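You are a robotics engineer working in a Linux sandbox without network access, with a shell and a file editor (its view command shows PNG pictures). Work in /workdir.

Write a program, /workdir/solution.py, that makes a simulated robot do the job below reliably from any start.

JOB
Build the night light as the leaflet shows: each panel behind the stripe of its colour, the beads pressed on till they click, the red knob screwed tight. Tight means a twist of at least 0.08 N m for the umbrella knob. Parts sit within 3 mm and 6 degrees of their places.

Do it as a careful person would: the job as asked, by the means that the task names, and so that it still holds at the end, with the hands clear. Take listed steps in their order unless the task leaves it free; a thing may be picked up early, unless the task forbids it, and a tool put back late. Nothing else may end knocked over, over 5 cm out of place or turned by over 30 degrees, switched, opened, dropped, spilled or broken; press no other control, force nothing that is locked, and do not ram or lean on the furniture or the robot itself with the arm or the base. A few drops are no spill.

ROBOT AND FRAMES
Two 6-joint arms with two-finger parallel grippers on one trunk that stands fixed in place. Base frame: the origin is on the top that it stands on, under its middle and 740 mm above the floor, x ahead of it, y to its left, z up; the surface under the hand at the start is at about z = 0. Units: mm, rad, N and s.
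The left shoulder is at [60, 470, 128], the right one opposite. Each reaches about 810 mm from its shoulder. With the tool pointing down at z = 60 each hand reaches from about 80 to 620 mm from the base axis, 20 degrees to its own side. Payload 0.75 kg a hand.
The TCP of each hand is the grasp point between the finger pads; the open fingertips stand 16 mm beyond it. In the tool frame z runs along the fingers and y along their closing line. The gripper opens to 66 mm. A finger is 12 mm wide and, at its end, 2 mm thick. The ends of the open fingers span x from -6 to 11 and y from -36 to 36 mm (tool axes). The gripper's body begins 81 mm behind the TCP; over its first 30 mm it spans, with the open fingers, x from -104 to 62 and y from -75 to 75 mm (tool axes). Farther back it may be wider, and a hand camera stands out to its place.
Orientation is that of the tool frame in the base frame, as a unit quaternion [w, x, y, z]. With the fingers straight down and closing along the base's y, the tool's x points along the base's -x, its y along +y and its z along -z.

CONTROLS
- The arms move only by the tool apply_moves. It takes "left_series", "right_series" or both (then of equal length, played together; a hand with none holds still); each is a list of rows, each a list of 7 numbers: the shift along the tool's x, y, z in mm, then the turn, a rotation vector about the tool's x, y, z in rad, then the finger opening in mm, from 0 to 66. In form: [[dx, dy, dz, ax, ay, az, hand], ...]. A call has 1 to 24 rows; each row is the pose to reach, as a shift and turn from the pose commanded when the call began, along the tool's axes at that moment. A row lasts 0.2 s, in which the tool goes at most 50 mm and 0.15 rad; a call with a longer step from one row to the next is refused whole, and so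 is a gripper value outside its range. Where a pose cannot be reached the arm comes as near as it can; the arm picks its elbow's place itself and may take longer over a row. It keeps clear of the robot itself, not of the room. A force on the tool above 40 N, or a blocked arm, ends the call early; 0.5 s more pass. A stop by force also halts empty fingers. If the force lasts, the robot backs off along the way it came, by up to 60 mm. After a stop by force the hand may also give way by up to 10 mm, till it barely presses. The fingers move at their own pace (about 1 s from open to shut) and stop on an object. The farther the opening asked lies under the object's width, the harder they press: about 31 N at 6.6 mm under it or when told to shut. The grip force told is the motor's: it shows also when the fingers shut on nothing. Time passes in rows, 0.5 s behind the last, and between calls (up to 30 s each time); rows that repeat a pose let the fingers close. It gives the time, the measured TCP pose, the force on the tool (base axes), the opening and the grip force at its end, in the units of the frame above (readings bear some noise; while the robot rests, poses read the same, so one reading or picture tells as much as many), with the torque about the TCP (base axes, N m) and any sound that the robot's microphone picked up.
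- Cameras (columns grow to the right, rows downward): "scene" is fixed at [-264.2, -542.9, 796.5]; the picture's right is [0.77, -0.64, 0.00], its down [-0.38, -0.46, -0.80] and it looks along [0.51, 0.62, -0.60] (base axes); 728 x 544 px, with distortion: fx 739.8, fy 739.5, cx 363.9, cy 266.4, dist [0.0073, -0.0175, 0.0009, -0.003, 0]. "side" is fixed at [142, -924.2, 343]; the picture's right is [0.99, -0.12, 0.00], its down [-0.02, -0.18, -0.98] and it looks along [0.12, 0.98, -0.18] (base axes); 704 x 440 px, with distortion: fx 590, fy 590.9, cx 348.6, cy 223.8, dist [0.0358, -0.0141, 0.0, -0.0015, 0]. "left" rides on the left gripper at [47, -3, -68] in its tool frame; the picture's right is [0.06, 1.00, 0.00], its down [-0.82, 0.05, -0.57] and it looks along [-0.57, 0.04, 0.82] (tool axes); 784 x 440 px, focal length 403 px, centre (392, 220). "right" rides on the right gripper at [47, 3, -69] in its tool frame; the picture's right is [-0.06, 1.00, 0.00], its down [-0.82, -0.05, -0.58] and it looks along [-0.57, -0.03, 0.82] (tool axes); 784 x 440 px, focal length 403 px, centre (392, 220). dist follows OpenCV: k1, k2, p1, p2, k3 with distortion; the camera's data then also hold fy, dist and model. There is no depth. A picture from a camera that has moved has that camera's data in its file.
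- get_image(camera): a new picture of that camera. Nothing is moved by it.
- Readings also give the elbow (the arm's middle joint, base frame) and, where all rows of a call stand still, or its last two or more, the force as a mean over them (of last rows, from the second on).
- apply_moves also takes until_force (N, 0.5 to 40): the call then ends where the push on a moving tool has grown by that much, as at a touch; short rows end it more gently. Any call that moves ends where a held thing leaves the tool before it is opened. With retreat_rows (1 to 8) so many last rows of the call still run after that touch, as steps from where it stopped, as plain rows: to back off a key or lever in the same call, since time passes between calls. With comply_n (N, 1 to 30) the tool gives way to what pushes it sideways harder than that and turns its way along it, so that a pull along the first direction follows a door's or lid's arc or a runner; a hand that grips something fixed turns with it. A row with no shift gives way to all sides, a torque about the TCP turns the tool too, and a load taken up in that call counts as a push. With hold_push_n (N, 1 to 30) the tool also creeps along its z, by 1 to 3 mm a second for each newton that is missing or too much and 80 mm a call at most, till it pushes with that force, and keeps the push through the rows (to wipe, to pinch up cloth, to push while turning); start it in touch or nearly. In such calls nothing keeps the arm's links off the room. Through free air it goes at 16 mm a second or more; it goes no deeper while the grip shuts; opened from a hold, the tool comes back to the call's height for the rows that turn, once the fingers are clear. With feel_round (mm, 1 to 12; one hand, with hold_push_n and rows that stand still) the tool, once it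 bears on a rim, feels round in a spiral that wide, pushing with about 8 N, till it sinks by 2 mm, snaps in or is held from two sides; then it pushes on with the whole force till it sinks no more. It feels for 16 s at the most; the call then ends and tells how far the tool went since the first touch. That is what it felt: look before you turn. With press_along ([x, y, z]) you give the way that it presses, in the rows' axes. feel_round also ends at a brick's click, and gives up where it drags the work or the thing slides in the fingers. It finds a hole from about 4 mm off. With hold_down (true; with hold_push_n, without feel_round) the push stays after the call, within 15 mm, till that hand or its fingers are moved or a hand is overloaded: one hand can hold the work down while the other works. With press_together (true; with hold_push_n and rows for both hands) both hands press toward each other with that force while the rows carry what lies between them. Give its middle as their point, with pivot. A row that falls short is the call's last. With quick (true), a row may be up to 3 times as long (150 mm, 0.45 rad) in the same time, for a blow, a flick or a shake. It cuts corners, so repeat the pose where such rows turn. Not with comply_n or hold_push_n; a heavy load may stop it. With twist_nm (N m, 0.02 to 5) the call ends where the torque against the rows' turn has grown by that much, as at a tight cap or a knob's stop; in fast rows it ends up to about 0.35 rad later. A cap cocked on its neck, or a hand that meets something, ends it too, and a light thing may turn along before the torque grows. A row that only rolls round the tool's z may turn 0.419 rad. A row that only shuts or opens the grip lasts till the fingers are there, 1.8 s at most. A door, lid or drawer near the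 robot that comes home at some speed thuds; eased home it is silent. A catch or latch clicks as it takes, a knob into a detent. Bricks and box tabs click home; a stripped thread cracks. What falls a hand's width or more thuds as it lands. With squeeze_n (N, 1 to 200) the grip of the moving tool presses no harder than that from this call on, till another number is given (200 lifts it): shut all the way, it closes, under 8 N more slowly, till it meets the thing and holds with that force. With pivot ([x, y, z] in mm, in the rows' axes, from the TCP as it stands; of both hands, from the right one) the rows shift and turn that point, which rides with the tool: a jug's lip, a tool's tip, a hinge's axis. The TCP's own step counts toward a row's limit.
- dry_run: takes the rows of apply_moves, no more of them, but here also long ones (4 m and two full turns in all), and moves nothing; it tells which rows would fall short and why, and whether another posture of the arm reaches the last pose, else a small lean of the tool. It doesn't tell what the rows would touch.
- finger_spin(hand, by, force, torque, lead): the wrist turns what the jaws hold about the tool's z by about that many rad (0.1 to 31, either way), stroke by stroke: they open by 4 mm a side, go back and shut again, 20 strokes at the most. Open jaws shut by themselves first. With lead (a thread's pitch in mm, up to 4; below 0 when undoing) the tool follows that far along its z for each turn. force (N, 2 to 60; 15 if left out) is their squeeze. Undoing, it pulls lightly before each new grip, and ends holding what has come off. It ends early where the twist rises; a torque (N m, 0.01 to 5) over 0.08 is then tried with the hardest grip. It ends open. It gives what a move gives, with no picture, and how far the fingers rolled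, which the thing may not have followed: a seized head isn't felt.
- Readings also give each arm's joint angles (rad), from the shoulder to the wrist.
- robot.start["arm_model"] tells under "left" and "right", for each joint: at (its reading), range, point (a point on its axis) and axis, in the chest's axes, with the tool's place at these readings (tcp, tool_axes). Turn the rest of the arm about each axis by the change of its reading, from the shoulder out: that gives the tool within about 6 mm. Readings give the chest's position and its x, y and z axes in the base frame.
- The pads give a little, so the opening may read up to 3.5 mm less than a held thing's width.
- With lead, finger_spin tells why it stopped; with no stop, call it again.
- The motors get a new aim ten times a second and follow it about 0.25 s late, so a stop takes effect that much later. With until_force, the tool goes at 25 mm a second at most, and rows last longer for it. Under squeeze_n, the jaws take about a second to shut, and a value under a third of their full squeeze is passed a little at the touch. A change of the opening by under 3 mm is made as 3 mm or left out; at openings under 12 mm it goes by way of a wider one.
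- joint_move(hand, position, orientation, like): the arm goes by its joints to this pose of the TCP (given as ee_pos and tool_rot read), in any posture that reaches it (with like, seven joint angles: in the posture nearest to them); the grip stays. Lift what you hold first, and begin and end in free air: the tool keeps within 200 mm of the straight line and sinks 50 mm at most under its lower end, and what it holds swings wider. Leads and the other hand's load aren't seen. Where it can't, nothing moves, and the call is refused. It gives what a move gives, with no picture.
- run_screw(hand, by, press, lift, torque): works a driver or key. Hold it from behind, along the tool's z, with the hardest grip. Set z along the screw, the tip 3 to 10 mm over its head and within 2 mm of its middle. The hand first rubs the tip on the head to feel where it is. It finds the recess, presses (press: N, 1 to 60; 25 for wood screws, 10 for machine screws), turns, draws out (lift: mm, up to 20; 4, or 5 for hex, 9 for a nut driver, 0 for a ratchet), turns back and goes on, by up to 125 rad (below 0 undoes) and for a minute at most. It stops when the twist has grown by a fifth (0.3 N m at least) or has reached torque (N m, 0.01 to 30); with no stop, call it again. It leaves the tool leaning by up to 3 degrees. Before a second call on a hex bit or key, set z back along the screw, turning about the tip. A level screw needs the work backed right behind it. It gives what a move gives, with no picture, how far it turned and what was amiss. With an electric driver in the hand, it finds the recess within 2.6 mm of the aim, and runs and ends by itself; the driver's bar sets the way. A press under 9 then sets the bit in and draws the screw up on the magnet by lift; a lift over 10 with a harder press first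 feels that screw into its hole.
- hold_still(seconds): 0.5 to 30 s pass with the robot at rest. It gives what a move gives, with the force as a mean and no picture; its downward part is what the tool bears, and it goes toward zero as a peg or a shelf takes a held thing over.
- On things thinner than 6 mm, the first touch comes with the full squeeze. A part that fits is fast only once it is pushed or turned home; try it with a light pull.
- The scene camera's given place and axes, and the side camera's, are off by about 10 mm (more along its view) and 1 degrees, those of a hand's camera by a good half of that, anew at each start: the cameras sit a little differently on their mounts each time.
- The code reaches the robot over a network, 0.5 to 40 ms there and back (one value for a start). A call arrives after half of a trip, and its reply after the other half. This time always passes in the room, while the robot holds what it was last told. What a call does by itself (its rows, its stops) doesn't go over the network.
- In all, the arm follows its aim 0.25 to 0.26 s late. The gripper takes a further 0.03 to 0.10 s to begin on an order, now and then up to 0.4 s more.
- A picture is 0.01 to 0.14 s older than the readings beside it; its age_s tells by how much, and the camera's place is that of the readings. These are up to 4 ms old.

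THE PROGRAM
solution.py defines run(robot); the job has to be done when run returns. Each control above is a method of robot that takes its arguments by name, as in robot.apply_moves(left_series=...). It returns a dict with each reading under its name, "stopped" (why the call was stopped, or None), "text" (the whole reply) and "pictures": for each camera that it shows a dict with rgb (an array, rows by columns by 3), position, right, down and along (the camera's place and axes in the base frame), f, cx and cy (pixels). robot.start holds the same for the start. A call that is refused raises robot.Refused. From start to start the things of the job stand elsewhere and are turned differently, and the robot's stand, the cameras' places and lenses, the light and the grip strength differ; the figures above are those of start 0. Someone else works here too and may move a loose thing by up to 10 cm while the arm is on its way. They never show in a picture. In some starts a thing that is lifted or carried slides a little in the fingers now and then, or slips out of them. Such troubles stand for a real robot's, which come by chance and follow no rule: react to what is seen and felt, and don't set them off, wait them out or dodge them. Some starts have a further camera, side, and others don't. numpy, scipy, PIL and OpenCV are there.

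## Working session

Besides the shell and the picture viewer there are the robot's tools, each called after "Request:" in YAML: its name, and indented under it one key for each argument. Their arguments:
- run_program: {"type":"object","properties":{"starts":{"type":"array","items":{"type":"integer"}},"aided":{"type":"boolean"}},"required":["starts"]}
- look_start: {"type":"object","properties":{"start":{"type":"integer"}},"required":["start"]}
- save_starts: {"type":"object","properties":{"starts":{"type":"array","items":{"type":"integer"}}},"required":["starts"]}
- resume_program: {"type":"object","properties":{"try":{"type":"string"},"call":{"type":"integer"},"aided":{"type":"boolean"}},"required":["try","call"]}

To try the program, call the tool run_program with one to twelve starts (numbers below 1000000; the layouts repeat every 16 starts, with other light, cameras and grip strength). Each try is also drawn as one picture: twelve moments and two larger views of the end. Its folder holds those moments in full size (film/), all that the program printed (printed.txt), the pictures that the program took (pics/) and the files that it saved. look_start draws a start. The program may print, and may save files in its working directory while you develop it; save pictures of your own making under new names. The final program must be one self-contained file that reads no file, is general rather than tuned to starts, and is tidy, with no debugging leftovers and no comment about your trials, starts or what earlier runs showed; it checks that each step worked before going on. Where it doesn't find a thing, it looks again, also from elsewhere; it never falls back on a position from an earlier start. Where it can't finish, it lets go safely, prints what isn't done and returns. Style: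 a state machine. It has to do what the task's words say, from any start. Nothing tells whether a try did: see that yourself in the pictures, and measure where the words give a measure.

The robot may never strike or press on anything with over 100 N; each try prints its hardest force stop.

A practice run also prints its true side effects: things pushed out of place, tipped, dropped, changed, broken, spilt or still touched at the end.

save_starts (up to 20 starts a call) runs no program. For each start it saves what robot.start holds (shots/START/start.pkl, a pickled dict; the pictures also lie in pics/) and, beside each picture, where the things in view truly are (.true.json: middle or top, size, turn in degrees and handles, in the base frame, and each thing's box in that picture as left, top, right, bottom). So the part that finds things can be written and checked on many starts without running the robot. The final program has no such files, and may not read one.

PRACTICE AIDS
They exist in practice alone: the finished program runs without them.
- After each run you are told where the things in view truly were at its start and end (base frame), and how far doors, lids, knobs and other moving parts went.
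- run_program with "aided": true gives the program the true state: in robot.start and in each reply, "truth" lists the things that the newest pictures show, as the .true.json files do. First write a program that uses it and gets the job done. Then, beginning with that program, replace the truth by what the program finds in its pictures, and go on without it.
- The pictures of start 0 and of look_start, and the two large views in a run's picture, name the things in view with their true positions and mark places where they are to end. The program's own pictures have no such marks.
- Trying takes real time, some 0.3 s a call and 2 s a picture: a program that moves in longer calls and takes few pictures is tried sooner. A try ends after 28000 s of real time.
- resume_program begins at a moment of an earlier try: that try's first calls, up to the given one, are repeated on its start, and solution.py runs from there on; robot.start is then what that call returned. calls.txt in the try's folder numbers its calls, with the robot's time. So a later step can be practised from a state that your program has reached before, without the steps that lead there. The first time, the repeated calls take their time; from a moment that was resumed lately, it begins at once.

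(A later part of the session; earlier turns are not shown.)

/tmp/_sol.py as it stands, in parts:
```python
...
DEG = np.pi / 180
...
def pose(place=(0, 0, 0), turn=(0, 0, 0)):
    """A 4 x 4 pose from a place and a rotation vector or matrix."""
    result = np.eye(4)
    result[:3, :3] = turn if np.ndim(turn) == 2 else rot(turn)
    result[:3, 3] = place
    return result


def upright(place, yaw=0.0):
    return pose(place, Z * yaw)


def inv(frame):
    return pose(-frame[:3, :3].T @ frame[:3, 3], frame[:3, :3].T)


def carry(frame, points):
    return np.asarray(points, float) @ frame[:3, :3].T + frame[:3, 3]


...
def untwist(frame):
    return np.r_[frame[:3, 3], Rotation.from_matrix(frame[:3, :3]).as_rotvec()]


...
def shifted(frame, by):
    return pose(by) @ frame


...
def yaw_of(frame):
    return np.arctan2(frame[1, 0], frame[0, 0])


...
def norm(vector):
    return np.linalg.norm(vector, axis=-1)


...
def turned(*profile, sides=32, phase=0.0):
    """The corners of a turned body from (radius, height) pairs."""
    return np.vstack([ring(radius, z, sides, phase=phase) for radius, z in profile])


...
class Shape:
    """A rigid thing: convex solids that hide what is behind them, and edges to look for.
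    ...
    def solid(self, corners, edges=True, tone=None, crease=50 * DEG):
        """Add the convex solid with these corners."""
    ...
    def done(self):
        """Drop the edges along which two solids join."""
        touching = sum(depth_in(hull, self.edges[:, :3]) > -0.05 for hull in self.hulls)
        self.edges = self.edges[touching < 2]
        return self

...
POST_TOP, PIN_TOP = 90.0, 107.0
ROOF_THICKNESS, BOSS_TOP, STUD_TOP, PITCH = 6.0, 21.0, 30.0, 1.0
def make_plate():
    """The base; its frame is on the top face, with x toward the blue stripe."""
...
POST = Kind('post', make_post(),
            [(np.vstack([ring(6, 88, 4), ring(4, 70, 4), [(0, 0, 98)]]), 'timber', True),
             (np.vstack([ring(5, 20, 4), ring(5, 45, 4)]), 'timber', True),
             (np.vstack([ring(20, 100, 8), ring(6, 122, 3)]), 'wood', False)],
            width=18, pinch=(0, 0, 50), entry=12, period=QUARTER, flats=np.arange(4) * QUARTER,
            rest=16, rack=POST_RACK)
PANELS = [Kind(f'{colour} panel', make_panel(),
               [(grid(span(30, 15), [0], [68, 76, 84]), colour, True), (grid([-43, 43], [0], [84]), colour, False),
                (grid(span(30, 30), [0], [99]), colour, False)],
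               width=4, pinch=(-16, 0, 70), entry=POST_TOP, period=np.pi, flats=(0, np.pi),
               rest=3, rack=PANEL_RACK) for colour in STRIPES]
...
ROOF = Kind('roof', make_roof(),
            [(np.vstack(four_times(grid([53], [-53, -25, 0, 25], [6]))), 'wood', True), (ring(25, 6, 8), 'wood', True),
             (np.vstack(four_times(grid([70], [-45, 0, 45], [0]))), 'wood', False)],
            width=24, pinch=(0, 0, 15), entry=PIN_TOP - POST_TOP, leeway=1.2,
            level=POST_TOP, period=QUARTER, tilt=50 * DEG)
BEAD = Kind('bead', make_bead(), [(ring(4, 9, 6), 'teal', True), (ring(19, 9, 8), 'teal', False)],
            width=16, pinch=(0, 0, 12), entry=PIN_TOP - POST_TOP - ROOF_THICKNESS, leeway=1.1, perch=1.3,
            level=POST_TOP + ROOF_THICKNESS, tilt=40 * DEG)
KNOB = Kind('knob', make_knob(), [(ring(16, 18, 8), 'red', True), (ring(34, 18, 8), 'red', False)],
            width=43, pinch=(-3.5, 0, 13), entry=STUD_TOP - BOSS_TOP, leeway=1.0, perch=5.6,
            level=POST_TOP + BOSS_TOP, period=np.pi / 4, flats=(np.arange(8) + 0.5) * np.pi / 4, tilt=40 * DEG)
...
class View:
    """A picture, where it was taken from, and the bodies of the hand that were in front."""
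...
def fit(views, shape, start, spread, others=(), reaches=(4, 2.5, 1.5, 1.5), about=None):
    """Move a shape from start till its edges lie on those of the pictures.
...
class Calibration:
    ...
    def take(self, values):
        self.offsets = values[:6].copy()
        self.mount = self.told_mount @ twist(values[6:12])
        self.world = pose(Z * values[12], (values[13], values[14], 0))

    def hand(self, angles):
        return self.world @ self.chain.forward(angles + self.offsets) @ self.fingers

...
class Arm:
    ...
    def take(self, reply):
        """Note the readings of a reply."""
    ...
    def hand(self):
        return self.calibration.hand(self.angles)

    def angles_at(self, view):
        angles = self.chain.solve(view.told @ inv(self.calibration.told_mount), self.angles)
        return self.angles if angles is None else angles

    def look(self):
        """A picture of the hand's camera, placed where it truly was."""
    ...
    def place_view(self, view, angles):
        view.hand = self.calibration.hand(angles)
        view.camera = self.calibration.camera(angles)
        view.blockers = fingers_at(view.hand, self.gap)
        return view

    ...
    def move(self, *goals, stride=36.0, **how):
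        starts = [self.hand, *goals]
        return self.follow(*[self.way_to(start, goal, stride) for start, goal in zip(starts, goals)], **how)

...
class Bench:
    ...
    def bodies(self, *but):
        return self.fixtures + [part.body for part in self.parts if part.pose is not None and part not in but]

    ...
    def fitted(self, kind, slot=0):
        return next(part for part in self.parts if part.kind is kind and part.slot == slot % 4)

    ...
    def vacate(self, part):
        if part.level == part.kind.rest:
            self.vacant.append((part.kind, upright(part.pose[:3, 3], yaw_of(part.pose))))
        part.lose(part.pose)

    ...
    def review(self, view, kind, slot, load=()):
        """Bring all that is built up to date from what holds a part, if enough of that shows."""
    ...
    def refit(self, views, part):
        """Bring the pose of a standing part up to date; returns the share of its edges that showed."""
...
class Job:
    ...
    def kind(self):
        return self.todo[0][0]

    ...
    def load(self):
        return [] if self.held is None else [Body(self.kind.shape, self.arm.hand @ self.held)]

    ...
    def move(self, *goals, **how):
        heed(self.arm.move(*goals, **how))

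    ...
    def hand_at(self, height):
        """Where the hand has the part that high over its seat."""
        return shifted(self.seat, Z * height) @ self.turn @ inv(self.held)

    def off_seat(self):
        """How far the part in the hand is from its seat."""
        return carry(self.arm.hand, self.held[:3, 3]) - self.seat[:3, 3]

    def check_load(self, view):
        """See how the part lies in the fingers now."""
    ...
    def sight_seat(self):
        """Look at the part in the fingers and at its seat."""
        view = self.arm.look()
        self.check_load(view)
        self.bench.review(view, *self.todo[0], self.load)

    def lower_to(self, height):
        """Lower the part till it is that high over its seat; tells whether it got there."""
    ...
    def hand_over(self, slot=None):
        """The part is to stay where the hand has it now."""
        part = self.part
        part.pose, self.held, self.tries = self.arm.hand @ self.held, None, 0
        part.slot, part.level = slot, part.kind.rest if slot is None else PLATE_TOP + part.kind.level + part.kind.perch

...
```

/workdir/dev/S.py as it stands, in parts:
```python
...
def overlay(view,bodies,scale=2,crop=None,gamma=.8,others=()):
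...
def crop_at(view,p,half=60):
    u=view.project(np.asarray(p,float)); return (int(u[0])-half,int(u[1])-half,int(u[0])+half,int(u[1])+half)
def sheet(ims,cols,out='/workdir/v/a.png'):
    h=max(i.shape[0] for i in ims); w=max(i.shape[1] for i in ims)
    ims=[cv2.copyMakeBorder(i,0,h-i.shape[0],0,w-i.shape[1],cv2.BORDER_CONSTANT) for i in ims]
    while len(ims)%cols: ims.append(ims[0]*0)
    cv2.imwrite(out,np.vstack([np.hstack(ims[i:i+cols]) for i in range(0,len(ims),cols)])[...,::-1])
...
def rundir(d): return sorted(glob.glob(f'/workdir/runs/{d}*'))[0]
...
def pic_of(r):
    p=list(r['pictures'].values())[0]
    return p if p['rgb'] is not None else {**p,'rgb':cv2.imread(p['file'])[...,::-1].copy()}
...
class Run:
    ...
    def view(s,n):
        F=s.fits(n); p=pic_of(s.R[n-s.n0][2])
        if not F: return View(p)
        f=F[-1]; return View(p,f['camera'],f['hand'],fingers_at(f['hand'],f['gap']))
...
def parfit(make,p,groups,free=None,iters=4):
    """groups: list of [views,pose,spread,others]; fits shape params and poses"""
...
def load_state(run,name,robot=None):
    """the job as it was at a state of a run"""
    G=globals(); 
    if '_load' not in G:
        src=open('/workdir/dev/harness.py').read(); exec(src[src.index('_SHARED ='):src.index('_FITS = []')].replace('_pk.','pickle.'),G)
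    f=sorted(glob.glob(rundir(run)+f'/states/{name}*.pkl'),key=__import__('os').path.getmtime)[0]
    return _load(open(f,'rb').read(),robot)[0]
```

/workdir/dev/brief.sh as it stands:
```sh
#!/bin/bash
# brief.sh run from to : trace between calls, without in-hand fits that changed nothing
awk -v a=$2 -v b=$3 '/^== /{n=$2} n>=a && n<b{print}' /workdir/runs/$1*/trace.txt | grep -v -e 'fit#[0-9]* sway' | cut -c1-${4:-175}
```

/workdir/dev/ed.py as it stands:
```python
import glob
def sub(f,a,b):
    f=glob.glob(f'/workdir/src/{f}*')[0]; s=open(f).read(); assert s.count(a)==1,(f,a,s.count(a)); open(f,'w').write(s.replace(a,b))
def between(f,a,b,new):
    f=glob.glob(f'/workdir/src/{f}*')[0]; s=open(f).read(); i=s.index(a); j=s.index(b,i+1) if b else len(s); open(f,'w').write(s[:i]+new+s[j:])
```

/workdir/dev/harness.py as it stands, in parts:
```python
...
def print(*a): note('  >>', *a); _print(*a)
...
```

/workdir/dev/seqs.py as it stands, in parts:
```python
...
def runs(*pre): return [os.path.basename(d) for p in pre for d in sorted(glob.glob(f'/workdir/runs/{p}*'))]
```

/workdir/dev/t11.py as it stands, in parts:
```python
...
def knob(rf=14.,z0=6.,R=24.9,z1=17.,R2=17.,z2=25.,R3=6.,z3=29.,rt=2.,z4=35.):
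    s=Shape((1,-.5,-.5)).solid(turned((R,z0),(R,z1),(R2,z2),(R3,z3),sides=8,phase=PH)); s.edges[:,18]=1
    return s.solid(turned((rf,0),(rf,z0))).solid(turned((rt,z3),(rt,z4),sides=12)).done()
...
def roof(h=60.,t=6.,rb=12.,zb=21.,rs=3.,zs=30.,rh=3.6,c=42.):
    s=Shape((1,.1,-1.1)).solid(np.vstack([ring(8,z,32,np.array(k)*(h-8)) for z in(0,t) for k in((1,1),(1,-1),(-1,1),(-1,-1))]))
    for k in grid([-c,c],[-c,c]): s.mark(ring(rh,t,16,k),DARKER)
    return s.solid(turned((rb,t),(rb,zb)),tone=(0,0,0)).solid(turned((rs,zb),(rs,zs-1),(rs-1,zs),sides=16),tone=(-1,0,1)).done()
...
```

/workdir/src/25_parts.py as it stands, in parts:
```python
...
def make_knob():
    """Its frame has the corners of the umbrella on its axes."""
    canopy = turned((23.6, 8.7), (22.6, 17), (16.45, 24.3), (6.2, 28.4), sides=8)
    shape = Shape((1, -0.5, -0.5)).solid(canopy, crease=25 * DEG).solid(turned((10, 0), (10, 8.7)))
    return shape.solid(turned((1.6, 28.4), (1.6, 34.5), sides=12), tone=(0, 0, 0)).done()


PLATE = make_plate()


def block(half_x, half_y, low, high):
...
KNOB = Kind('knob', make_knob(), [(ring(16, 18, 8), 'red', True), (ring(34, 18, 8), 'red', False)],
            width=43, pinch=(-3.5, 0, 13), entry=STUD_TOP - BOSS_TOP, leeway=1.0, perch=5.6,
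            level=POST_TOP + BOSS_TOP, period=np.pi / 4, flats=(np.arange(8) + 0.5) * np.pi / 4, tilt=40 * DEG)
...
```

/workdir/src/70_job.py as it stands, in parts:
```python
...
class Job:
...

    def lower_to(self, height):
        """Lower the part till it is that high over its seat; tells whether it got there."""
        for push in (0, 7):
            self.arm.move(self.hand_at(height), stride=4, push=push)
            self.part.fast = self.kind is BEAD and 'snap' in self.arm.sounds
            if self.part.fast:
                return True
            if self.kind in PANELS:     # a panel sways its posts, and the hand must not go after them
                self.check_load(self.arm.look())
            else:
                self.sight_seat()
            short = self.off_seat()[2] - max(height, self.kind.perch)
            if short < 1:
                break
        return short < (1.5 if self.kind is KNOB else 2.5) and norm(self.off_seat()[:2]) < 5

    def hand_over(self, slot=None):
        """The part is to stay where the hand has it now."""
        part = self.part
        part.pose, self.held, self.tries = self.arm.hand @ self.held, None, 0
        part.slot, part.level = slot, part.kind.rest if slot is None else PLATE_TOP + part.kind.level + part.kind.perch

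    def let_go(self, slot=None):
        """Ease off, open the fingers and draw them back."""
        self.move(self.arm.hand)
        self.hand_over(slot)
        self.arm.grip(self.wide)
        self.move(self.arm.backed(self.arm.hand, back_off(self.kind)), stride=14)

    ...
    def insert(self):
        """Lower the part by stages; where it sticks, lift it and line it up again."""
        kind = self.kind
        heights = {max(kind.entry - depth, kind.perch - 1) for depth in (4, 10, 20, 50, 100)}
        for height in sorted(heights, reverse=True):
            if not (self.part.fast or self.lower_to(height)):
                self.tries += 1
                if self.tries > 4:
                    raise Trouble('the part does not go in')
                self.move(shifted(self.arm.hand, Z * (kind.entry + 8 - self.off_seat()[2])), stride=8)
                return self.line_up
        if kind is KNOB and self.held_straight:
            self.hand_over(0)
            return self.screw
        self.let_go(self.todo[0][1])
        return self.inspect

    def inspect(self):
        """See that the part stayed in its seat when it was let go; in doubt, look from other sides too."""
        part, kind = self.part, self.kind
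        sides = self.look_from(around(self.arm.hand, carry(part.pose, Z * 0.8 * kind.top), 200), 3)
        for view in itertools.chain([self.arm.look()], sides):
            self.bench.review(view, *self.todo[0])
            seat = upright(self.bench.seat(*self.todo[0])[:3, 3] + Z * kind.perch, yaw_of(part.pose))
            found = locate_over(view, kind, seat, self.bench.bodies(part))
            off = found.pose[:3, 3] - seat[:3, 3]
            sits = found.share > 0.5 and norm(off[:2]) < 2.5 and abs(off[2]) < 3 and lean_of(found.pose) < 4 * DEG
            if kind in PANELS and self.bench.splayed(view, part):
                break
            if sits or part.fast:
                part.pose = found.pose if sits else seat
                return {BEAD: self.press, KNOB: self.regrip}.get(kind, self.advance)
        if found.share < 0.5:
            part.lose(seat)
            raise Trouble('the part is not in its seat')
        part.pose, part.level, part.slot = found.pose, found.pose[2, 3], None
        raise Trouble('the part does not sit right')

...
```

```bash
cd /workdir/dev; cat > e2.py <<'EOF'
from ed import *
between('70',"    def lower_to(self, height):","    def hand_over(",'''    def lower_to(self, height):
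        """Lower the part till it is that high over its seat; tells whether it got there."""
        for push in (0, 7):
            self.arm.move(self.hand_at(height), stride=4, push=push)
            self.part.fast = self.kind is BEAD and 'snap' in self.arm.sounds
            if self.part.fast:
                return True
            self.sight_seat()
            short = self.off_seat()[2] - max(height, self.kind.perch)
            if short < 1:
                break
        return short < (1.5 if self.kind is KNOB else 2.5) and norm(self.off_seat()[:2]) < 5

    def slide_to(self, height):
        """The same for a panel, which needs no push, and whose posts sway and must not be gone after.

        Near the top it is moved from side to side, so that a post it has pushed aside falls back onto its edge.
        """
        self.arm.move(self.hand_at(height), stride=4)
        self.check_load(self.arm.look())
        off = self.off_seat()
        if off[2] - max(height, 0) > 2.5 or norm(off[:2]) > 5:
            return False
        if POST_TOP - 22 < height < POST_TOP - 8:
            self.move(*[shifted(self.hand_at(height), self.seat[:3, 1] * by) for by in (2.4, -2.4, 0)], stride=1.4)
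        return True

''')
sub('70',"""        heights = {max(kind.entry - depth, kind.perch - 1) for depth in (4, 10, 20, 50, 100)}
        for height in sorted(heights, reverse=True):
            if not (self.part.fast or self.lower_to(height)):
""","""        lower_to = self.slide_to if kind in PANELS else self.lower_to
        heights = {max(kind.entry - depth, kind.perch - 1) for depth in (4, 10, 20, 50, 100)}
        for height in sorted(heights, reverse=True):
            if not (self.part.fast or lower_to(height)):
""")
sub('70',"part.pose = found.pose if sits else seat","part.pose = found.pose if sits and kind is not POST else seat")
EOF
python3 e2.py
export OMP_NUM_THREADS=1 OPENBLAS_NUM_THREADS=1; cat > t56.py <<'EOF'
# knob at home: views, roof pose fitted in the same view; and knob standing
from seqs import *
G=[]
for name in runs('024','025','028','031'):
    T=[l.split() for l in open(rundir(name)+'/trace.txt') if l.startswith('== ')]
    if T[-1][4]!='finish': continue
    job=load_state(name,f'{T[-1][1]}_finish'); r=Run(name); b=job.bench; knob=b.fitted(KNOB); roof=b.fitted(ROOF)
    n=max(f['n'] for f in r.F if f['name']=='knob'); v=r.view(n)
    f=fit([v],ROOF.shape,roof.pose,[1.5,1.5,.8,.004,.004,.006],b.bodies(roof),(5,3,2,1.5))
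    seat=upright(carry(f.pose,Z*BOSS_TOP),yaw_of(knob.pose))
    g=fit([v],KNOB.shape,seat,[3,3,3,.001,.001,.1],b.bodies(knob),(8,5,3,2,1.5))
    print(name,round(f.share,2),f.count,untwist(inv(roof.pose)@f.pose)[:3],'knob',round(g.share,2),v.hand[:3,:3].T@(g.pose[:3,3]-seat[:3,3]))
    G.append(dict(name=name,n=n,seat=upright(seat[:3,3],yaw_of(g.pose)),share=f.share,count=f.count,off=v.hand[:3,:3].T@(g.pose[:3,3]-seat[:3,3])))
pickle.dump(G,open('/tmp/t56.pkl','wb')); A=np.array([g['off'] for g in G]); print(np.median(A,0),A.std(0))
EOF
python3 t56.py
```

```text
024_start46 0.46 50 [ 0.35 -0.05 -0.07] knob 0.15 [ 1.13  0.68 -0.62]
024_start47 0.98 60 [-1.11  0.27  0.06] knob 0.88 [-1.92  0.09  1.37]
024_start51 0.65 60 [-1.7  -1.14  0.51] knob 0.89 [-2.25 -0.27  1.5 ]
024_start52 0.7 67 [-2.46 -0.24 -0.38] knob 0.74 [-1.35  0.42  0.58]
024_start53 0.95 57 [-1.83 -2.06 -0.06] knob 0.91 [-1.47  0.04  1.12]
024_start54 0.98 63 [ 0.58 -2.67 -0.66] knob 0.87 [-1.47  0.14  1.48]
024_start55 1.0 65 [ 1.26 -2.49 -0.31] knob 0.81 [-1.14  0.32  1.14]
024_start56 0.57 49 [ 0.44 -0.37 -0.33] knob 0.26 [ 0.08 -0.17  0.05]
024_start57 0.93 86 [-1.46 -0.22 -0.28] knob 0.7 [-1.74 -0.    1.26]
024_start58 0.96 72 [ 0.93 -2.27  0.  ] knob 0.8 [-1.31  0.23  1.02]
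024_start59 1.0 57 [-0.98 -1.11 -0.08] knob 0.85 [-0.9   0.27  1.16]
024_start60 0.6 58 [-0.26 -0.24 -0.25] knob 0.86 [-0.88  0.89  0.89]
025_start61 1.0 50 [-1.33 -0.95 -0.88] knob 0.76 [-1.1   0.32  0.97]
025_start63 0.98 47 [ 0.08  1.59 -0.11] knob 0.76 [-1.38  0.08  0.95]
025_start64 0.88 64 [-1.76  0.23 -0.17] knob 0.75 [-1.1   0.35  0.66]
025_start65 0.25 60 [-0.42 -0.18  0.99] knob 0.21 [ 0.15  0.76 -0.64]
025_start66 0.98 60 [ 0.27 -0.36 -0.17] knob 0.75 [-1.13  0.06  0.69]
025_start67 0.32 59 [-0.29 -0.42  0.8 ] knob 0.16 [ 0.57 -0.73 -1.12]
025_start68 1.0 59 [-1.39 -1.74  0.02] knob 0.85 [-1.    0.21  1.01]
025_start70 0.95 55 [ 1.65 -1.41 -0.37] knob 0.83 [-1.32  0.23  1.3 ]
025_start71 0.98 60 [ 1.45 -2.59 -0.41] knob 0.65 [-1.08  0.31  0.86]
025_start72 0.7 53 [ 0.75 -1.22 -0.59] knob 0.84 [-1.22  0.45  0.37]
028_start73 1.0 46 [-0.83 -0.47 -0.32] knob 0.91 [-0.69  0.23  0.84]
028_start74 0.42 65 [-0.   -2.07 -0.07] knob 0.11 [ 0.98 -0.2   0.65]
028_start75 0.99 76 [-2.26 -1.07 -0.19] knob 0.82 [-1.07  0.11  1.08]
028_start76 0.61 67 [-2.34 -1.13 -0.75] knob 0.9 [-0.8   0.83  0.41]
028_start77 0.77 62 [-2.36 -0.78 -0.93] knob 0.88 [-1.06  0.54  0.56]
028_start78 0.51 45 [ 0.54  0.3  -0.  ] knob 0.15 [ 0.97 -0.22 -0.5 ]
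028_start79 0.29 66 [0.04 0.15 1.03] knob 0.22 [ 0.72  0.46 -0.97]
028_start80 0.98 52 [ 1.85 -1.68 -0.32] knob 0.68 [-1.41  0.2   1.  ]
028_start81 1.0 45 [0.06 0.18 0.1 ] knob 0.81 [-1.35  0.06  0.96]
028_start82 0.66 61 [-1.19 -2.62  0.5 ] knob 0.74 [-2.18  0.61  1.73]
028_start83 0.51 59 [-1.39 -1.1  -0.26] knob 0.77 [-0.96  0.93  0.75]
028_start84 1.0 60 [-1.04 -0.62 -0.38] knob 0.86 [-1.05  0.22  0.88]
031_start85 0.25 67 [-2.05 -0.96 -0.52] knob 0.26 [-1.15  0.62 -0.04]
031_start86 0.37 60 [ 0.8  -1.65 -0.  ] knob 0.39 [-1.52  0.35  0.37]
031_start87 1.0 68 [ 0.81 -0.85 -0.25] knob 0.9 [-1.11  0.35  0.89]
031_start88 0.99 71 [ 1.51 -2.18 -0.57] knob 0.84 [-1.28 -0.14  1.38]
031_start90 0.73 52 [ 0.65 -2.05  0.37] knob 0.83 [-2.29  0.73  1.76]
031_start91 1.0 71 [-0.78 -0.4   0.04] knob 0.78 [-1.4   0.13  0.97]
031_start94 0.26 76 [ 0.39 -1.18  0.45] knob 0.21 [ 1.56 -0.46 -2.06]
031_start95 0.71 72 [-1.27  1.    1.83] knob 0.16 [-1.63 -0.42  1.58]
031_start96 0.42 77 [ 0.05 -0.63 -0.6 ] knob 0.17 [ 0.36 -0.88  0.57]
[-1.11  0.23  0.89] [0.92 0.4  0.8 ]
```

```bash
cd /workdir; ls runs/031_start88 runs/031_start88/film | head -50; cat dev/sum.sh; grep -rl "at the end" runs/031_start88 --include=*.txt --include=*.json | head
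```

```text
runs/031_start88:
calls.txt
film
film.png
fits.pkl
pics
printed.txt
rec.pkl
solution.py
states
trace.txt

runs/031_start88/film:
00_0s.png
01_27s.png
02_78s.png
03_101s.png
04_133s.png
05_168s.png
06_210s.png
07_267s.png
08_332s.png
09_411s.png
10_510s.png
11_752s.png
#!/bin/bash
for r in /workdir/runs/$1*; do echo $(basename $r) $(grep -E "^== " $r/trace.txt | awk '{if(p=="approach"&&$5!="take"||p=="insert"&&$5=="line_up"||$5=="seek"||$5=="set_down"||p=="press"&&$5=="inspect")printf "%s:%s:%s>%s ",$2,$6,p,$5; if($5=="screw")n++; p=$5}END{print "spins",n}'); done
```

```bash
cd /workdir/dev; bash brief.sh 031_start88 520 640 200 | tail -50
```

```text
(no output)
```

```bash
cd /workdir/dev; grep -n "^== " ../runs/031_start88/trace.txt | tail -18 | head -3; tail -75 ../runs/031_start88/trace.txt | cut -c1-190 | grep -v "locate knob" | tail -42
```

```text
1009:== 457 t=480 real=788 line_up bead 3
1015:== 460 t=481 real=790 insert bead 3
1030:== 469 t=488 real=801 inspect bead 3
  move#495 lower_to x2 to [299.7 187.1 155.3] err [ 0.05 -1.11  2.69 -0.25 -0.36 -0.1 ] F [0.4 1.  7.6] gap 41.0 off [ 0.19 -1.2   7.7 ]
    fit#496 locate_held knob v1 s0.70 n243 [-0.02 -0.01  0.03 -0.01  0.01 -0.06]
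    fit#496 locate_held knob v1 s0.70 n241 [-0.03 -0.01  0.07  0.01  0.03 -0.05]
    fit#496 locate_held knob v1 s0.70 n239 [-0.07 -0.01  0.13  0.    0.03 -0.07]
    fit#496 locate_held knob v1 s0.69 n239 [-0.07 -0.01 -0.26  0.   -0.54 -0.07]
    fit#496 locate_held knob v1 s0.69 n239 [-0.07 -0.01 -0.26  0.   -0.54 -0.07]
    fit#496 locate_held knob v1 s0.69 n239 [-0.07 -0.01 -0.26  0.   -0.54 -0.07]
    fit#496 review roof v1 s1.00 n53 [ 0.1   0.52 -0.16  0.04  0.03 -0.03]
  move#497 lower_to7 x1 to [300.4 186.5 155.2] err [-0.14 -0.04  0.1   0.05 -0.15 -0.04] F [-2.7  1.6  8.9] gap 41.0 off [-0.09 -0.02  5.1 ]
    fit#498 locate_held knob v1 s0.72 n240 [-0.03  0.    0.02 -0.1   0.03  0.03]
    fit#498 locate_held knob v1 s0.72 n241 [-0.04  0.    0.05 -0.11  0.08  0.02]
    fit#498 locate_held knob v1 s0.72 n240 [-0.07  0.    0.09 -0.11  0.2   0.  ]
    fit#498 locate_held knob v1 s0.72 n240 [-0.06  0.    0.09 -0.11 -0.36  0.01]
    fit#498 locate_held knob v1 s0.72 n240 [-0.06  0.    0.09 -0.11 -0.36  0.01]
    fit#498 locate_held knob v1 s0.72 n240 [-0.06  0.    0.09 -0.11 -0.36  0.01]
    fit#498 review roof v1 s1.00 n48 [-0.08  0.08 -0.13  0.04  0.02 -0.26]
  move#499 lower_to x1 to [299.1 187.8 154.9] err [ 0.44 -0.17  1.06 -0.14 -0.2  -0.16] F [ 5.7 -5.   1.9] gap 41.0 off [ 0.51 -0.22  5.67]
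    fit#500 locate_held knob v1 s0.69 n242 [-0.01  0.01  0.01  0.08  0.02  0.04]
    fit#500 locate_held knob v1 s0.70 n242 [-0.01  0.    0.03  0.1   0.07  0.05]
    fit#500 locate_held knob v1 s0.70 n241 [-0.01  0.    0.04  0.09  0.19  0.03]
    fit#500 locate_held knob v1 s0.71 n240 [-0.01  0.01 -0.35  0.09 -0.37  0.03]
    fit#500 locate_held knob v1 s0.71 n240 [-0.01  0.01 -0.35  0.09 -0.37  0.03]
    fit#500 locate_held knob v1 s0.71 n240 [-0.01  0.01 -0.35  0.09 -0.37  0.03]
    fit#500 review roof v1 s1.00 n50 [-0.18  0.    0.29 -0.16 -0.03 -0.06]
== 500 t=516 real=844 screw knob 0
  !! 501 finger_spin None fingers rolled: 17.977 | strokes: 7
== 502 t=587 real=921 regrip knob 0
  move#503 regrip x20 to [298.3 186.3 160.9] err [ 0.79 -1.65  6.04 -0.59 -0.65  0.13] F [-1.2  2.7 -1.5] gap 65.7
  move#505 regrip x3 to [298.3 186.3 152.9] err [-0.17  0.09  0.21  0.04  0.06  0.13] F [ 0.4 -0.5  3.3] gap 65.7
== 505 t=594 real=925 screw knob 0
  !! 506 finger_spin None fingers rolled: 14.312 | strokes: 5
== 507 t=669 real=998 regrip knob 0
  move#508 regrip x22 to [298.6 187.1 158.7] err [ 0.94 -2.59  5.54 -0.55 -0.51 -0.34] F [ 2.7 -4.9  0.3] gap 65.9
  move#510 regrip x3 to [298.6 187.1 150.7] err [ 0.38 -0.25 -0.68  0.15  0.    0.07] F [-0.7 -0.1  2.2] gap 65.9
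== 510 t=677 real=1002 screw knob 0
  !! 511 finger_spin the twist at the wrist rose to the torque asked for fingers rolled: 5.69 | strokes: 5 | stopped: the twist at the wrist rose to the torque asked for
  move#514 get_clear x3 to [302.4 184.7 201.4] err [-0.28  0.31 -0.98  0.    0.   -0.03] F [ 1.  -0.6 -2.3] gap 65.7
== 514 t=749 real=1066 advance knob 0
== 514 t=749 real=1066 finish
  move#515 travel x9 to [337.2 309.9 220. ] err [ 0.19 -0.07 -0.45  0.21  0.13 -0.23] F [ 5.6 -3.2  1.7] gap 65.7
  >> The night light is built.
  >> left 0 calls 516 sim 752.3 real 1068
```

View /workdir/runs/031_start88/film.png

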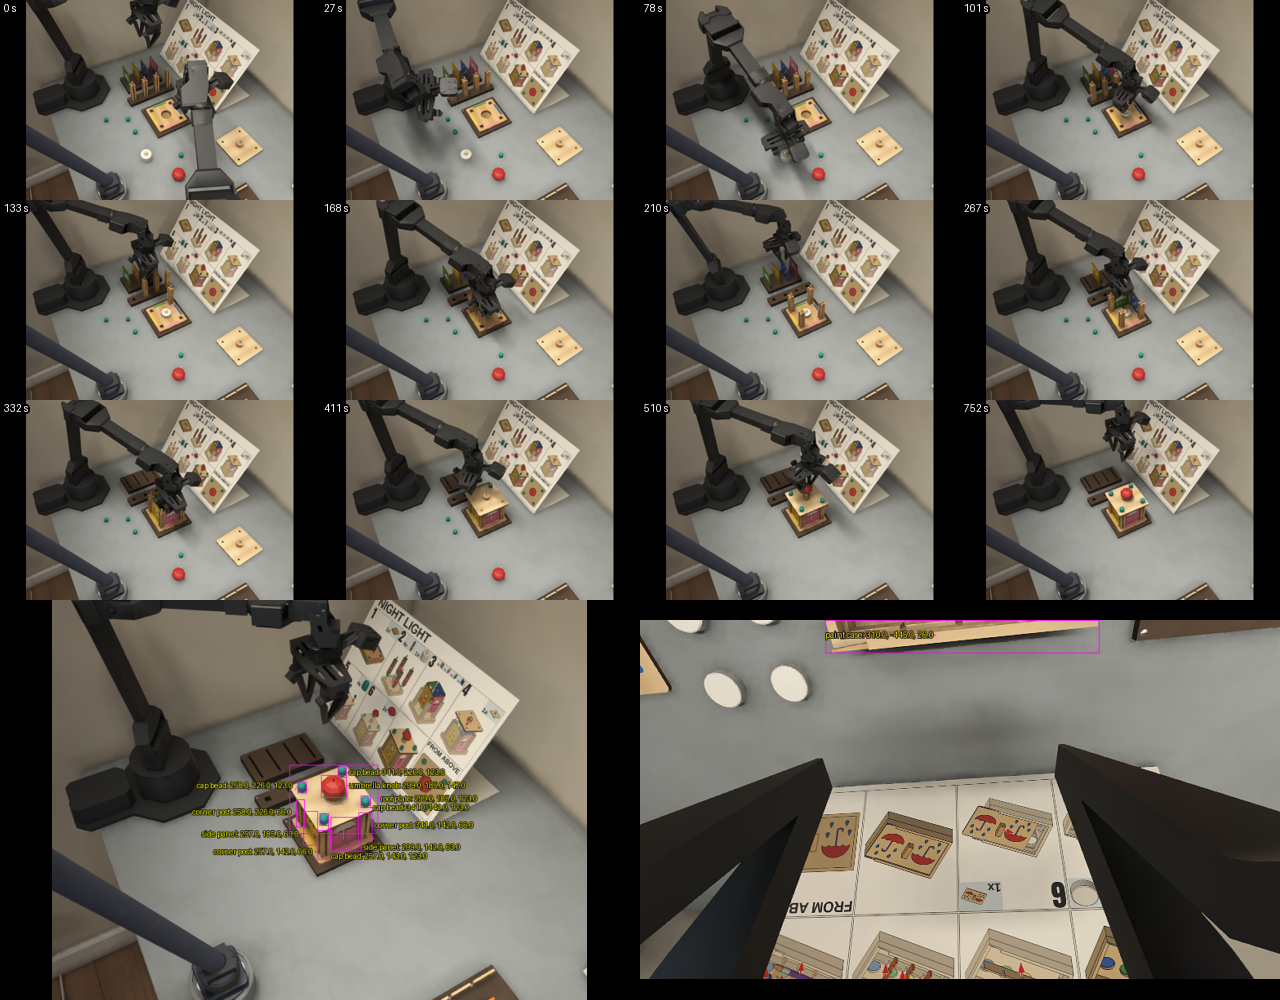

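```bash
cd /workdir/dev; export OMP_NUM_THREADS=1 OPENBLAS_NUM_THREADS=1; cat > t57.py <<'EOF'
from seqs import *
def make(r1,z1,r2,z2,r3,z3,r4,z4,rt,zt):
    canopy = turned((r1,z1), (r2,z2), (r3,z3), (r4,z4), sides=8)
    shape = Shape((1, -0.5, -0.5)).solid(canopy, crease=25 * DEG).solid(turned((10, 0), (10, z1)))
    return shape.solid(turned((rt, z4), (rt, zt), sides=12), tone=(0, 0, 0)).done()
p=dict(r1=23.6,z1=8.7,r2=22.6,z2=17,r3=16.45,z3=24.3,r4=6.2,z4=28.4,rt=1.6,zt=34.5)
G=[g for g in pickle.load(open('/tmp/t56.pkl','rb')) if g['share']>.9 and g['off'][0]<-.5]
groups=[]; table=[]
for g in G:
    r=Run(g['name']); groups.append([[r.view(g['n'])],g['seat'],np.r_[.001,.001,.001,1e-5,1e-5,.05],[]])
    F=[f for f in r.F if f['name']=='knob' and abs(f['pose'][2,3])<4 and not np.allclose(f['hand'],np.eye(4))]
    ns=sorted({f['n'] for f in F})[-3:]
    table.append([[r.view(n) for n in ns],upright((*F[-1]['pose'][:2,3],0),yaw_of(F[-1]['pose'])),np.r_[2,2,.001,1e-5,1e-5,.05],[]])
print(len(groups))
if __name__=='__main__':
    q=parfit(make,p,groups,iters=6); q2=parfit(make,p,table,iters=6); q3=parfit(make,q,groups+table,iters=4)
    sh=make(**q3)
    sheet([overlay(G[0][0],[(sh,G[1])],3,crop_at(G[0][0],carry(G[1],Z*18),110)) for G in groups[:3]+table[:3]],3)
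EOF
python3 t57.py
```

```text
21
{'r1': '23.01+-0.02', 'z1': '9.80+-0.08', 'r2': '22.10+-0.01', 'z2': '17.91+-0.02', 'r3': '16.04+-0.01', 'z3': '25.06+-0.02', 'r4': '6.20+-1.00', 'z4': '28.40+-1.00', 'rt': '1.63+-0.01', 'zt': '35.10+-0.04'} [np.float64(0.54), np.float64(0.72), np.float64(0.54), np.float64(0.42), np.float64(0.65), np.float64(0.49), np.float64(0.71), np.float64(0.28), np.float64(0.51), np.float64(0.67), np.float64(0.76), np.float64(0.51), np.float64(0.46), np.float64(0.7), np.float64(0.79), np.float64(0.35), np.float64(0.64), np.float64(0.66), np.float64(0.81), np.float64(0.71), np.float64(0.73)]
{'r1': '23.08+-0.01', 'z1': '9.51+-0.06', 'r2': '22.05+-0.01', 'z2': '17.48+-0.04', 'r3': '16.06+-0.01', 'z3': '24.60+-0.04', 'r4': '6.20+-1.00', 'z4': '28.40+-1.00', 'rt': '1.57+-0.01', 'zt': '34.60+-0.04'} [np.float64(0.82), np.float64(0.72), np.float64(0.81), np.float64(0.67), np.float64(0.53), np.float64(0.56), np.float64(0.67), np.float64(0.6), np.float64(0.8), np.float64(0.65), np.float64(0.85), np.float64(0.69), np.float64(0.68), np.float64(0.65), np.float64(0.79), np.float64(0.62), np.float64(0.59), np.float64(0.84), np.float64(0.75), np.float64(0.79), np.float64(0.81)]
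{'r1': '22.96+-0.01', 'z1': '10.01+-0.04', 'r2': '21.95+-0.01', 'z2': '18.00+-0.02', 'r3': '15.98+-0.01', 'z3': '25.06+-0.01', 'r4': '6.20+-1.00', 'z4': '28.40+-1.00', 'rt': '1.59+-0.01', 'zt': '35.05+-0.02'} [np.float64(0.56), np.float64(0.89), np.float64(0.63), np.float64(0.42), np.float64(0.67), np.float64(0.66), np.float64(0.6), np.float64(0.3), np.float64(0.75), np.float64(0.58), np.float64(0.75), np.float64(0.59), np.float64(0.4), np.float64(0.57), np.float64(0.79), np.float64(0.36), np.float64(0.73), np.float64(0.59), np.float64(0.79), np.float64(0.82), np.float64(0.78), np.float64(0.82), np.float64(0.67), np.float64(0.8), np.float64(0.73), np.float64(0.55), np.float64(0.54), np.float64(0.72), np.float64(0.55), np.float64(0.8), np.float64(0.62), np.float64(0.84), np.float64(0.66), np.float64(0.69), np.float64(0.68), np.float64(0.81), np.float64(0.61), np.float64(0.53), np.float64(0.86), np.float64(0.82), np.float64(0.8), np.float64(0.75)]
```

View /workdir/v/a.png

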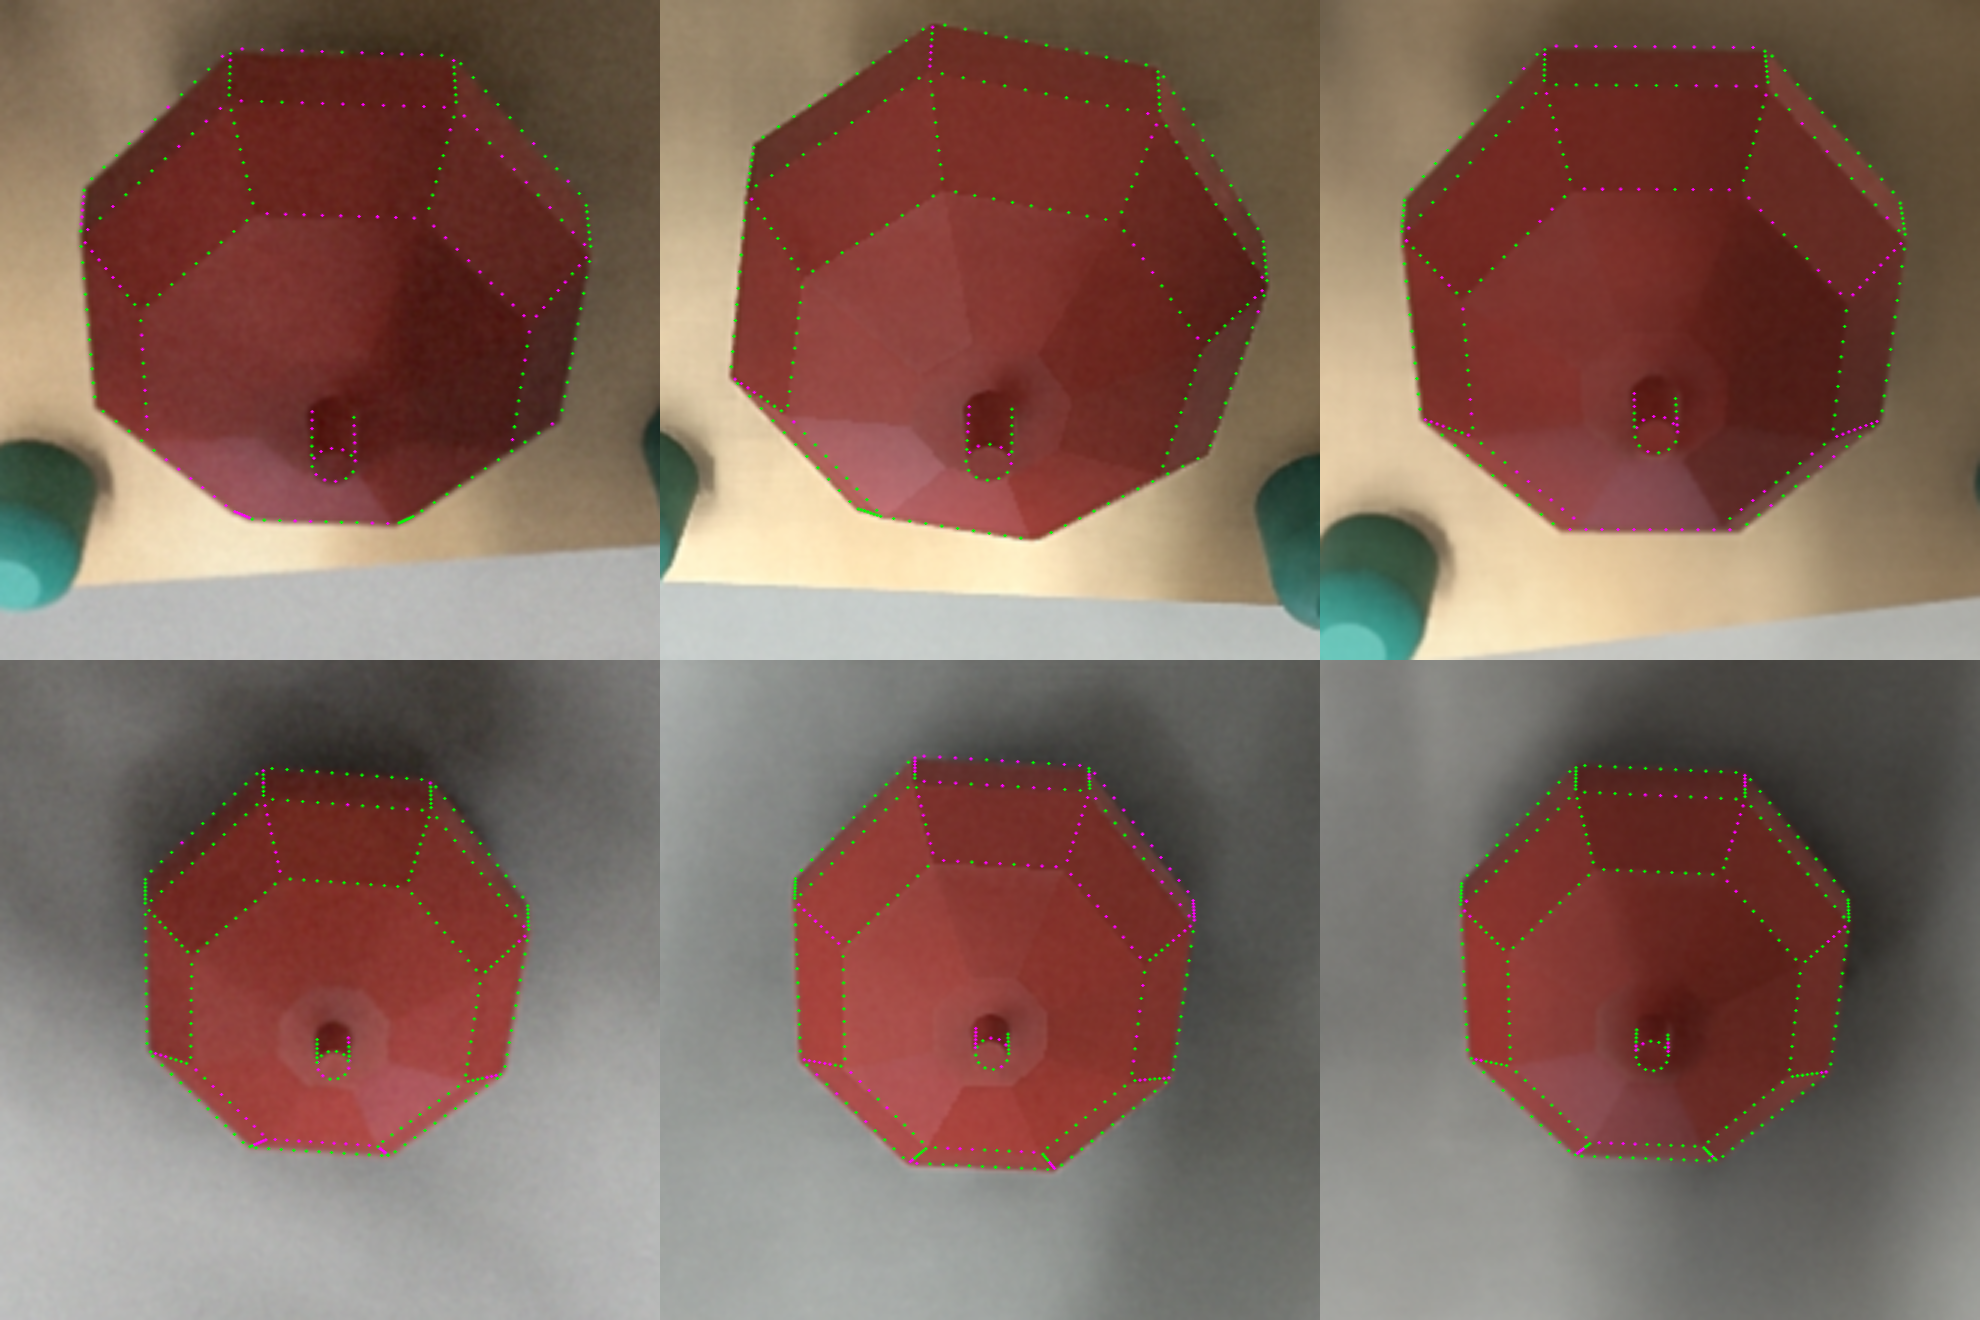

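```bash
cd /workdir/dev; export OMP_NUM_THREADS=1 OPENBLAS_NUM_THREADS=1; cat > e3.py <<'EOF'
from ed import *
between('25',"    canopy = turned((23.6","\n\nPLATE = make_plate()",'''    canopy = turned((23, 10), (22, 18), (16, 25), (6, 29), sides=8)
    shape = Shape((1, -0.5, -0.5)).solid(canopy, crease=25 * DEG).solid(turned((10, 0), (10, 10)))
    return shape.solid(turned((1.6, 29), (1.6, 35), sides=12), tone=(0, 0, 0)).done()
''')
sub('25',"width=43, pinch","width=42.5, pinch")
EOF
python3 e3.py; cat > t58.py <<'EOF'
# follow the knob through the recorded pictures with the present model
from seqs import *
half=int(sys.argv[1])
for name in runs('028','031')[half::2]:
    T=[l.split() for l in open(rundir(name)+'/trace.txt') if l.startswith('== ')]
    S_=[k for k,t in enumerate(T) if t[4]=='screw']
    if not S_: continue
    k=max(k for k,t in enumerate(T[:S_[0]]) if t[4]=='take'); job=load_state(name,f'{T[k][1]}_take'); r=Run(name); arm=job.arm; b=job.bench; part=job.part; out=[]
    for n in range(int(T[k][1])+1,int(T[S_[0]][1])+1):
        call,kw,rep=r.R[n-r.n0]
        if isinstance(rep,tuple): continue
        if call!='get_image': arm.take(rep); continue
        v=View(pic_of(rep)); arm.angles=arm.angles_at(v); arm.place_view(v,arm.angles); st=[x for x in T if int(x[1])<n][-1][4]
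        if job.held is None and arm.gap>50: b.refit([v],part); z=part.pose[2,3]; continue
        if job.held is None:
            held=inv(v.hand)@part.pose; job.held=shifted(held,-Y*held[1,3]); b.vacate(part)
        if not job.gripping: break
        try: job.check_load(v)
        except Trouble: pass
        if st!='take': b.review(v,KNOB,0,job.load)
        if st=='insert': out.append(v.hand[:3,:3].T@job.off_seat())
    print(name,'table z %.2f'%z,'gap',arm.gap,*out[-3:],flush=True)
EOF
python3 t58.py 0 > /tmp/a0 & python3 t58.py 1 > /tmp/a1; wait; cat /tmp/a0 /tmp/a1
```

```text
028_start73 table z 0.09 gap 41.1 [ 0.16 -0.17 -6.12] [ 0.13 -0.04 -6.1 ]
028_start75 table z 0.04 gap 41.0 [ 0.25  0.04 -6.24] [ 0.39  0.02 -6.22]
028_start77 table z -0.18 gap 41.0 [ 1.91  0.3  -8.86] [ 0.09 -0.1  -6.16] [ 0.19 -0.13 -6.2 ]
028_start79 table z -0.19 gap 41.2 [ 2.15  0.06 -8.67] [-0.19  0.01 -5.99] [-0.23 -0.04 -6.  ]
028_start81 table z -0.39 gap 41.2 [-0.02 -0.02 -6.07] [ 0.11 -0.03 -6.1 ]
028_start83 table z -0.14 gap 41.0 [ 0.01  0.02 -6.06] [ 0.06  0.06 -6.03]
031_start85 table z -0.11 gap 41.0 [ 0.06 -0.04 -6.11] [ 0.01 -0.05 -5.97]
031_start87 table z 0.15 gap 41.3 [ 1.55 -0.83 -8.77] [ 0.01 -0.07 -6.08] [ 0.   -0.03 -6.11]
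031_start91 table z -0.59 gap 41.0 [ 0.14 -0.   -6.18] [ 0.16  0.   -6.19]
031_start93 table z 0.00 gap 40.9 [ 6.65 -2.   -8.77] [17.87 -8.21 -6.76] [14.78 -5.94 -5.62]
031_start95 table z -0.19 gap 41.0 [ 2.06 -0.34 -8.68] [ 0.02  0.08 -5.97] [-0.07  0.11 -6.02]
028_start74 table z -0.13 gap 41.0 [ 1.82 -0.1  -8.8 ] [ 0.12  0.05 -6.09] [ 0.14  0.06 -6.12]
028_start76 table z 0.21 gap 41.2 [ 0.06 -0.12 -6.16] [ 0.04 -0.05 -6.08]
028_start78 table z -0.42 gap 41.2 [ 0.04  0.15 -6.1 ] [ 0.18  0.11 -6.08]
028_start80 table z -0.66 gap 41.1 [ 1.95 -0.92 -8.66] [ 0.04  0.03 -5.96] [ 0.05  0.11 -5.9 ]
028_start82 table z -0.42 gap 41.0 [ 0.14 -0.05 -6.12] [-0.02 -0.08 -6.09]
028_start84 table z -0.23 gap 40.9 [ 1.9   0.25 -8.82] [ 0.14  0.05 -6.07] [ 0.15  0.07 -6.08]
031_start86 table z -0.67 gap 40.9 [ 1.39  0.7  -8.69] [ 0.1  -0.1  -6.07] [ 0.12 -0.05 -6.09]
031_start88 table z -0.38 gap 41.0 [ 1.19 -0.95 -8.59] [ 0.02  0.14 -5.89] [ 0.09  0.17 -5.95]
031_start90 table z -0.98 gap 41.2 [ 1.43 -0.04 -8.65] [ 0.07  0.02 -6.06] [ 0.4   0.1  -6.16]
031_start92 table z -0.53 gap 41.3 [ 0.95  0.48 -6.23] [ 1.13  0.4  -5.63]
031_start94 table z -0.53 gap 41.1 [-0.16  0.05 -5.96] [-0.08  0.14 -6.07]
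031_start96 table z -0.20 gap 40.9 [ 0.66 -1.42 -8.54] [-0.01  0.1  -5.94] [ 0.01  0.14 -5.91]
```

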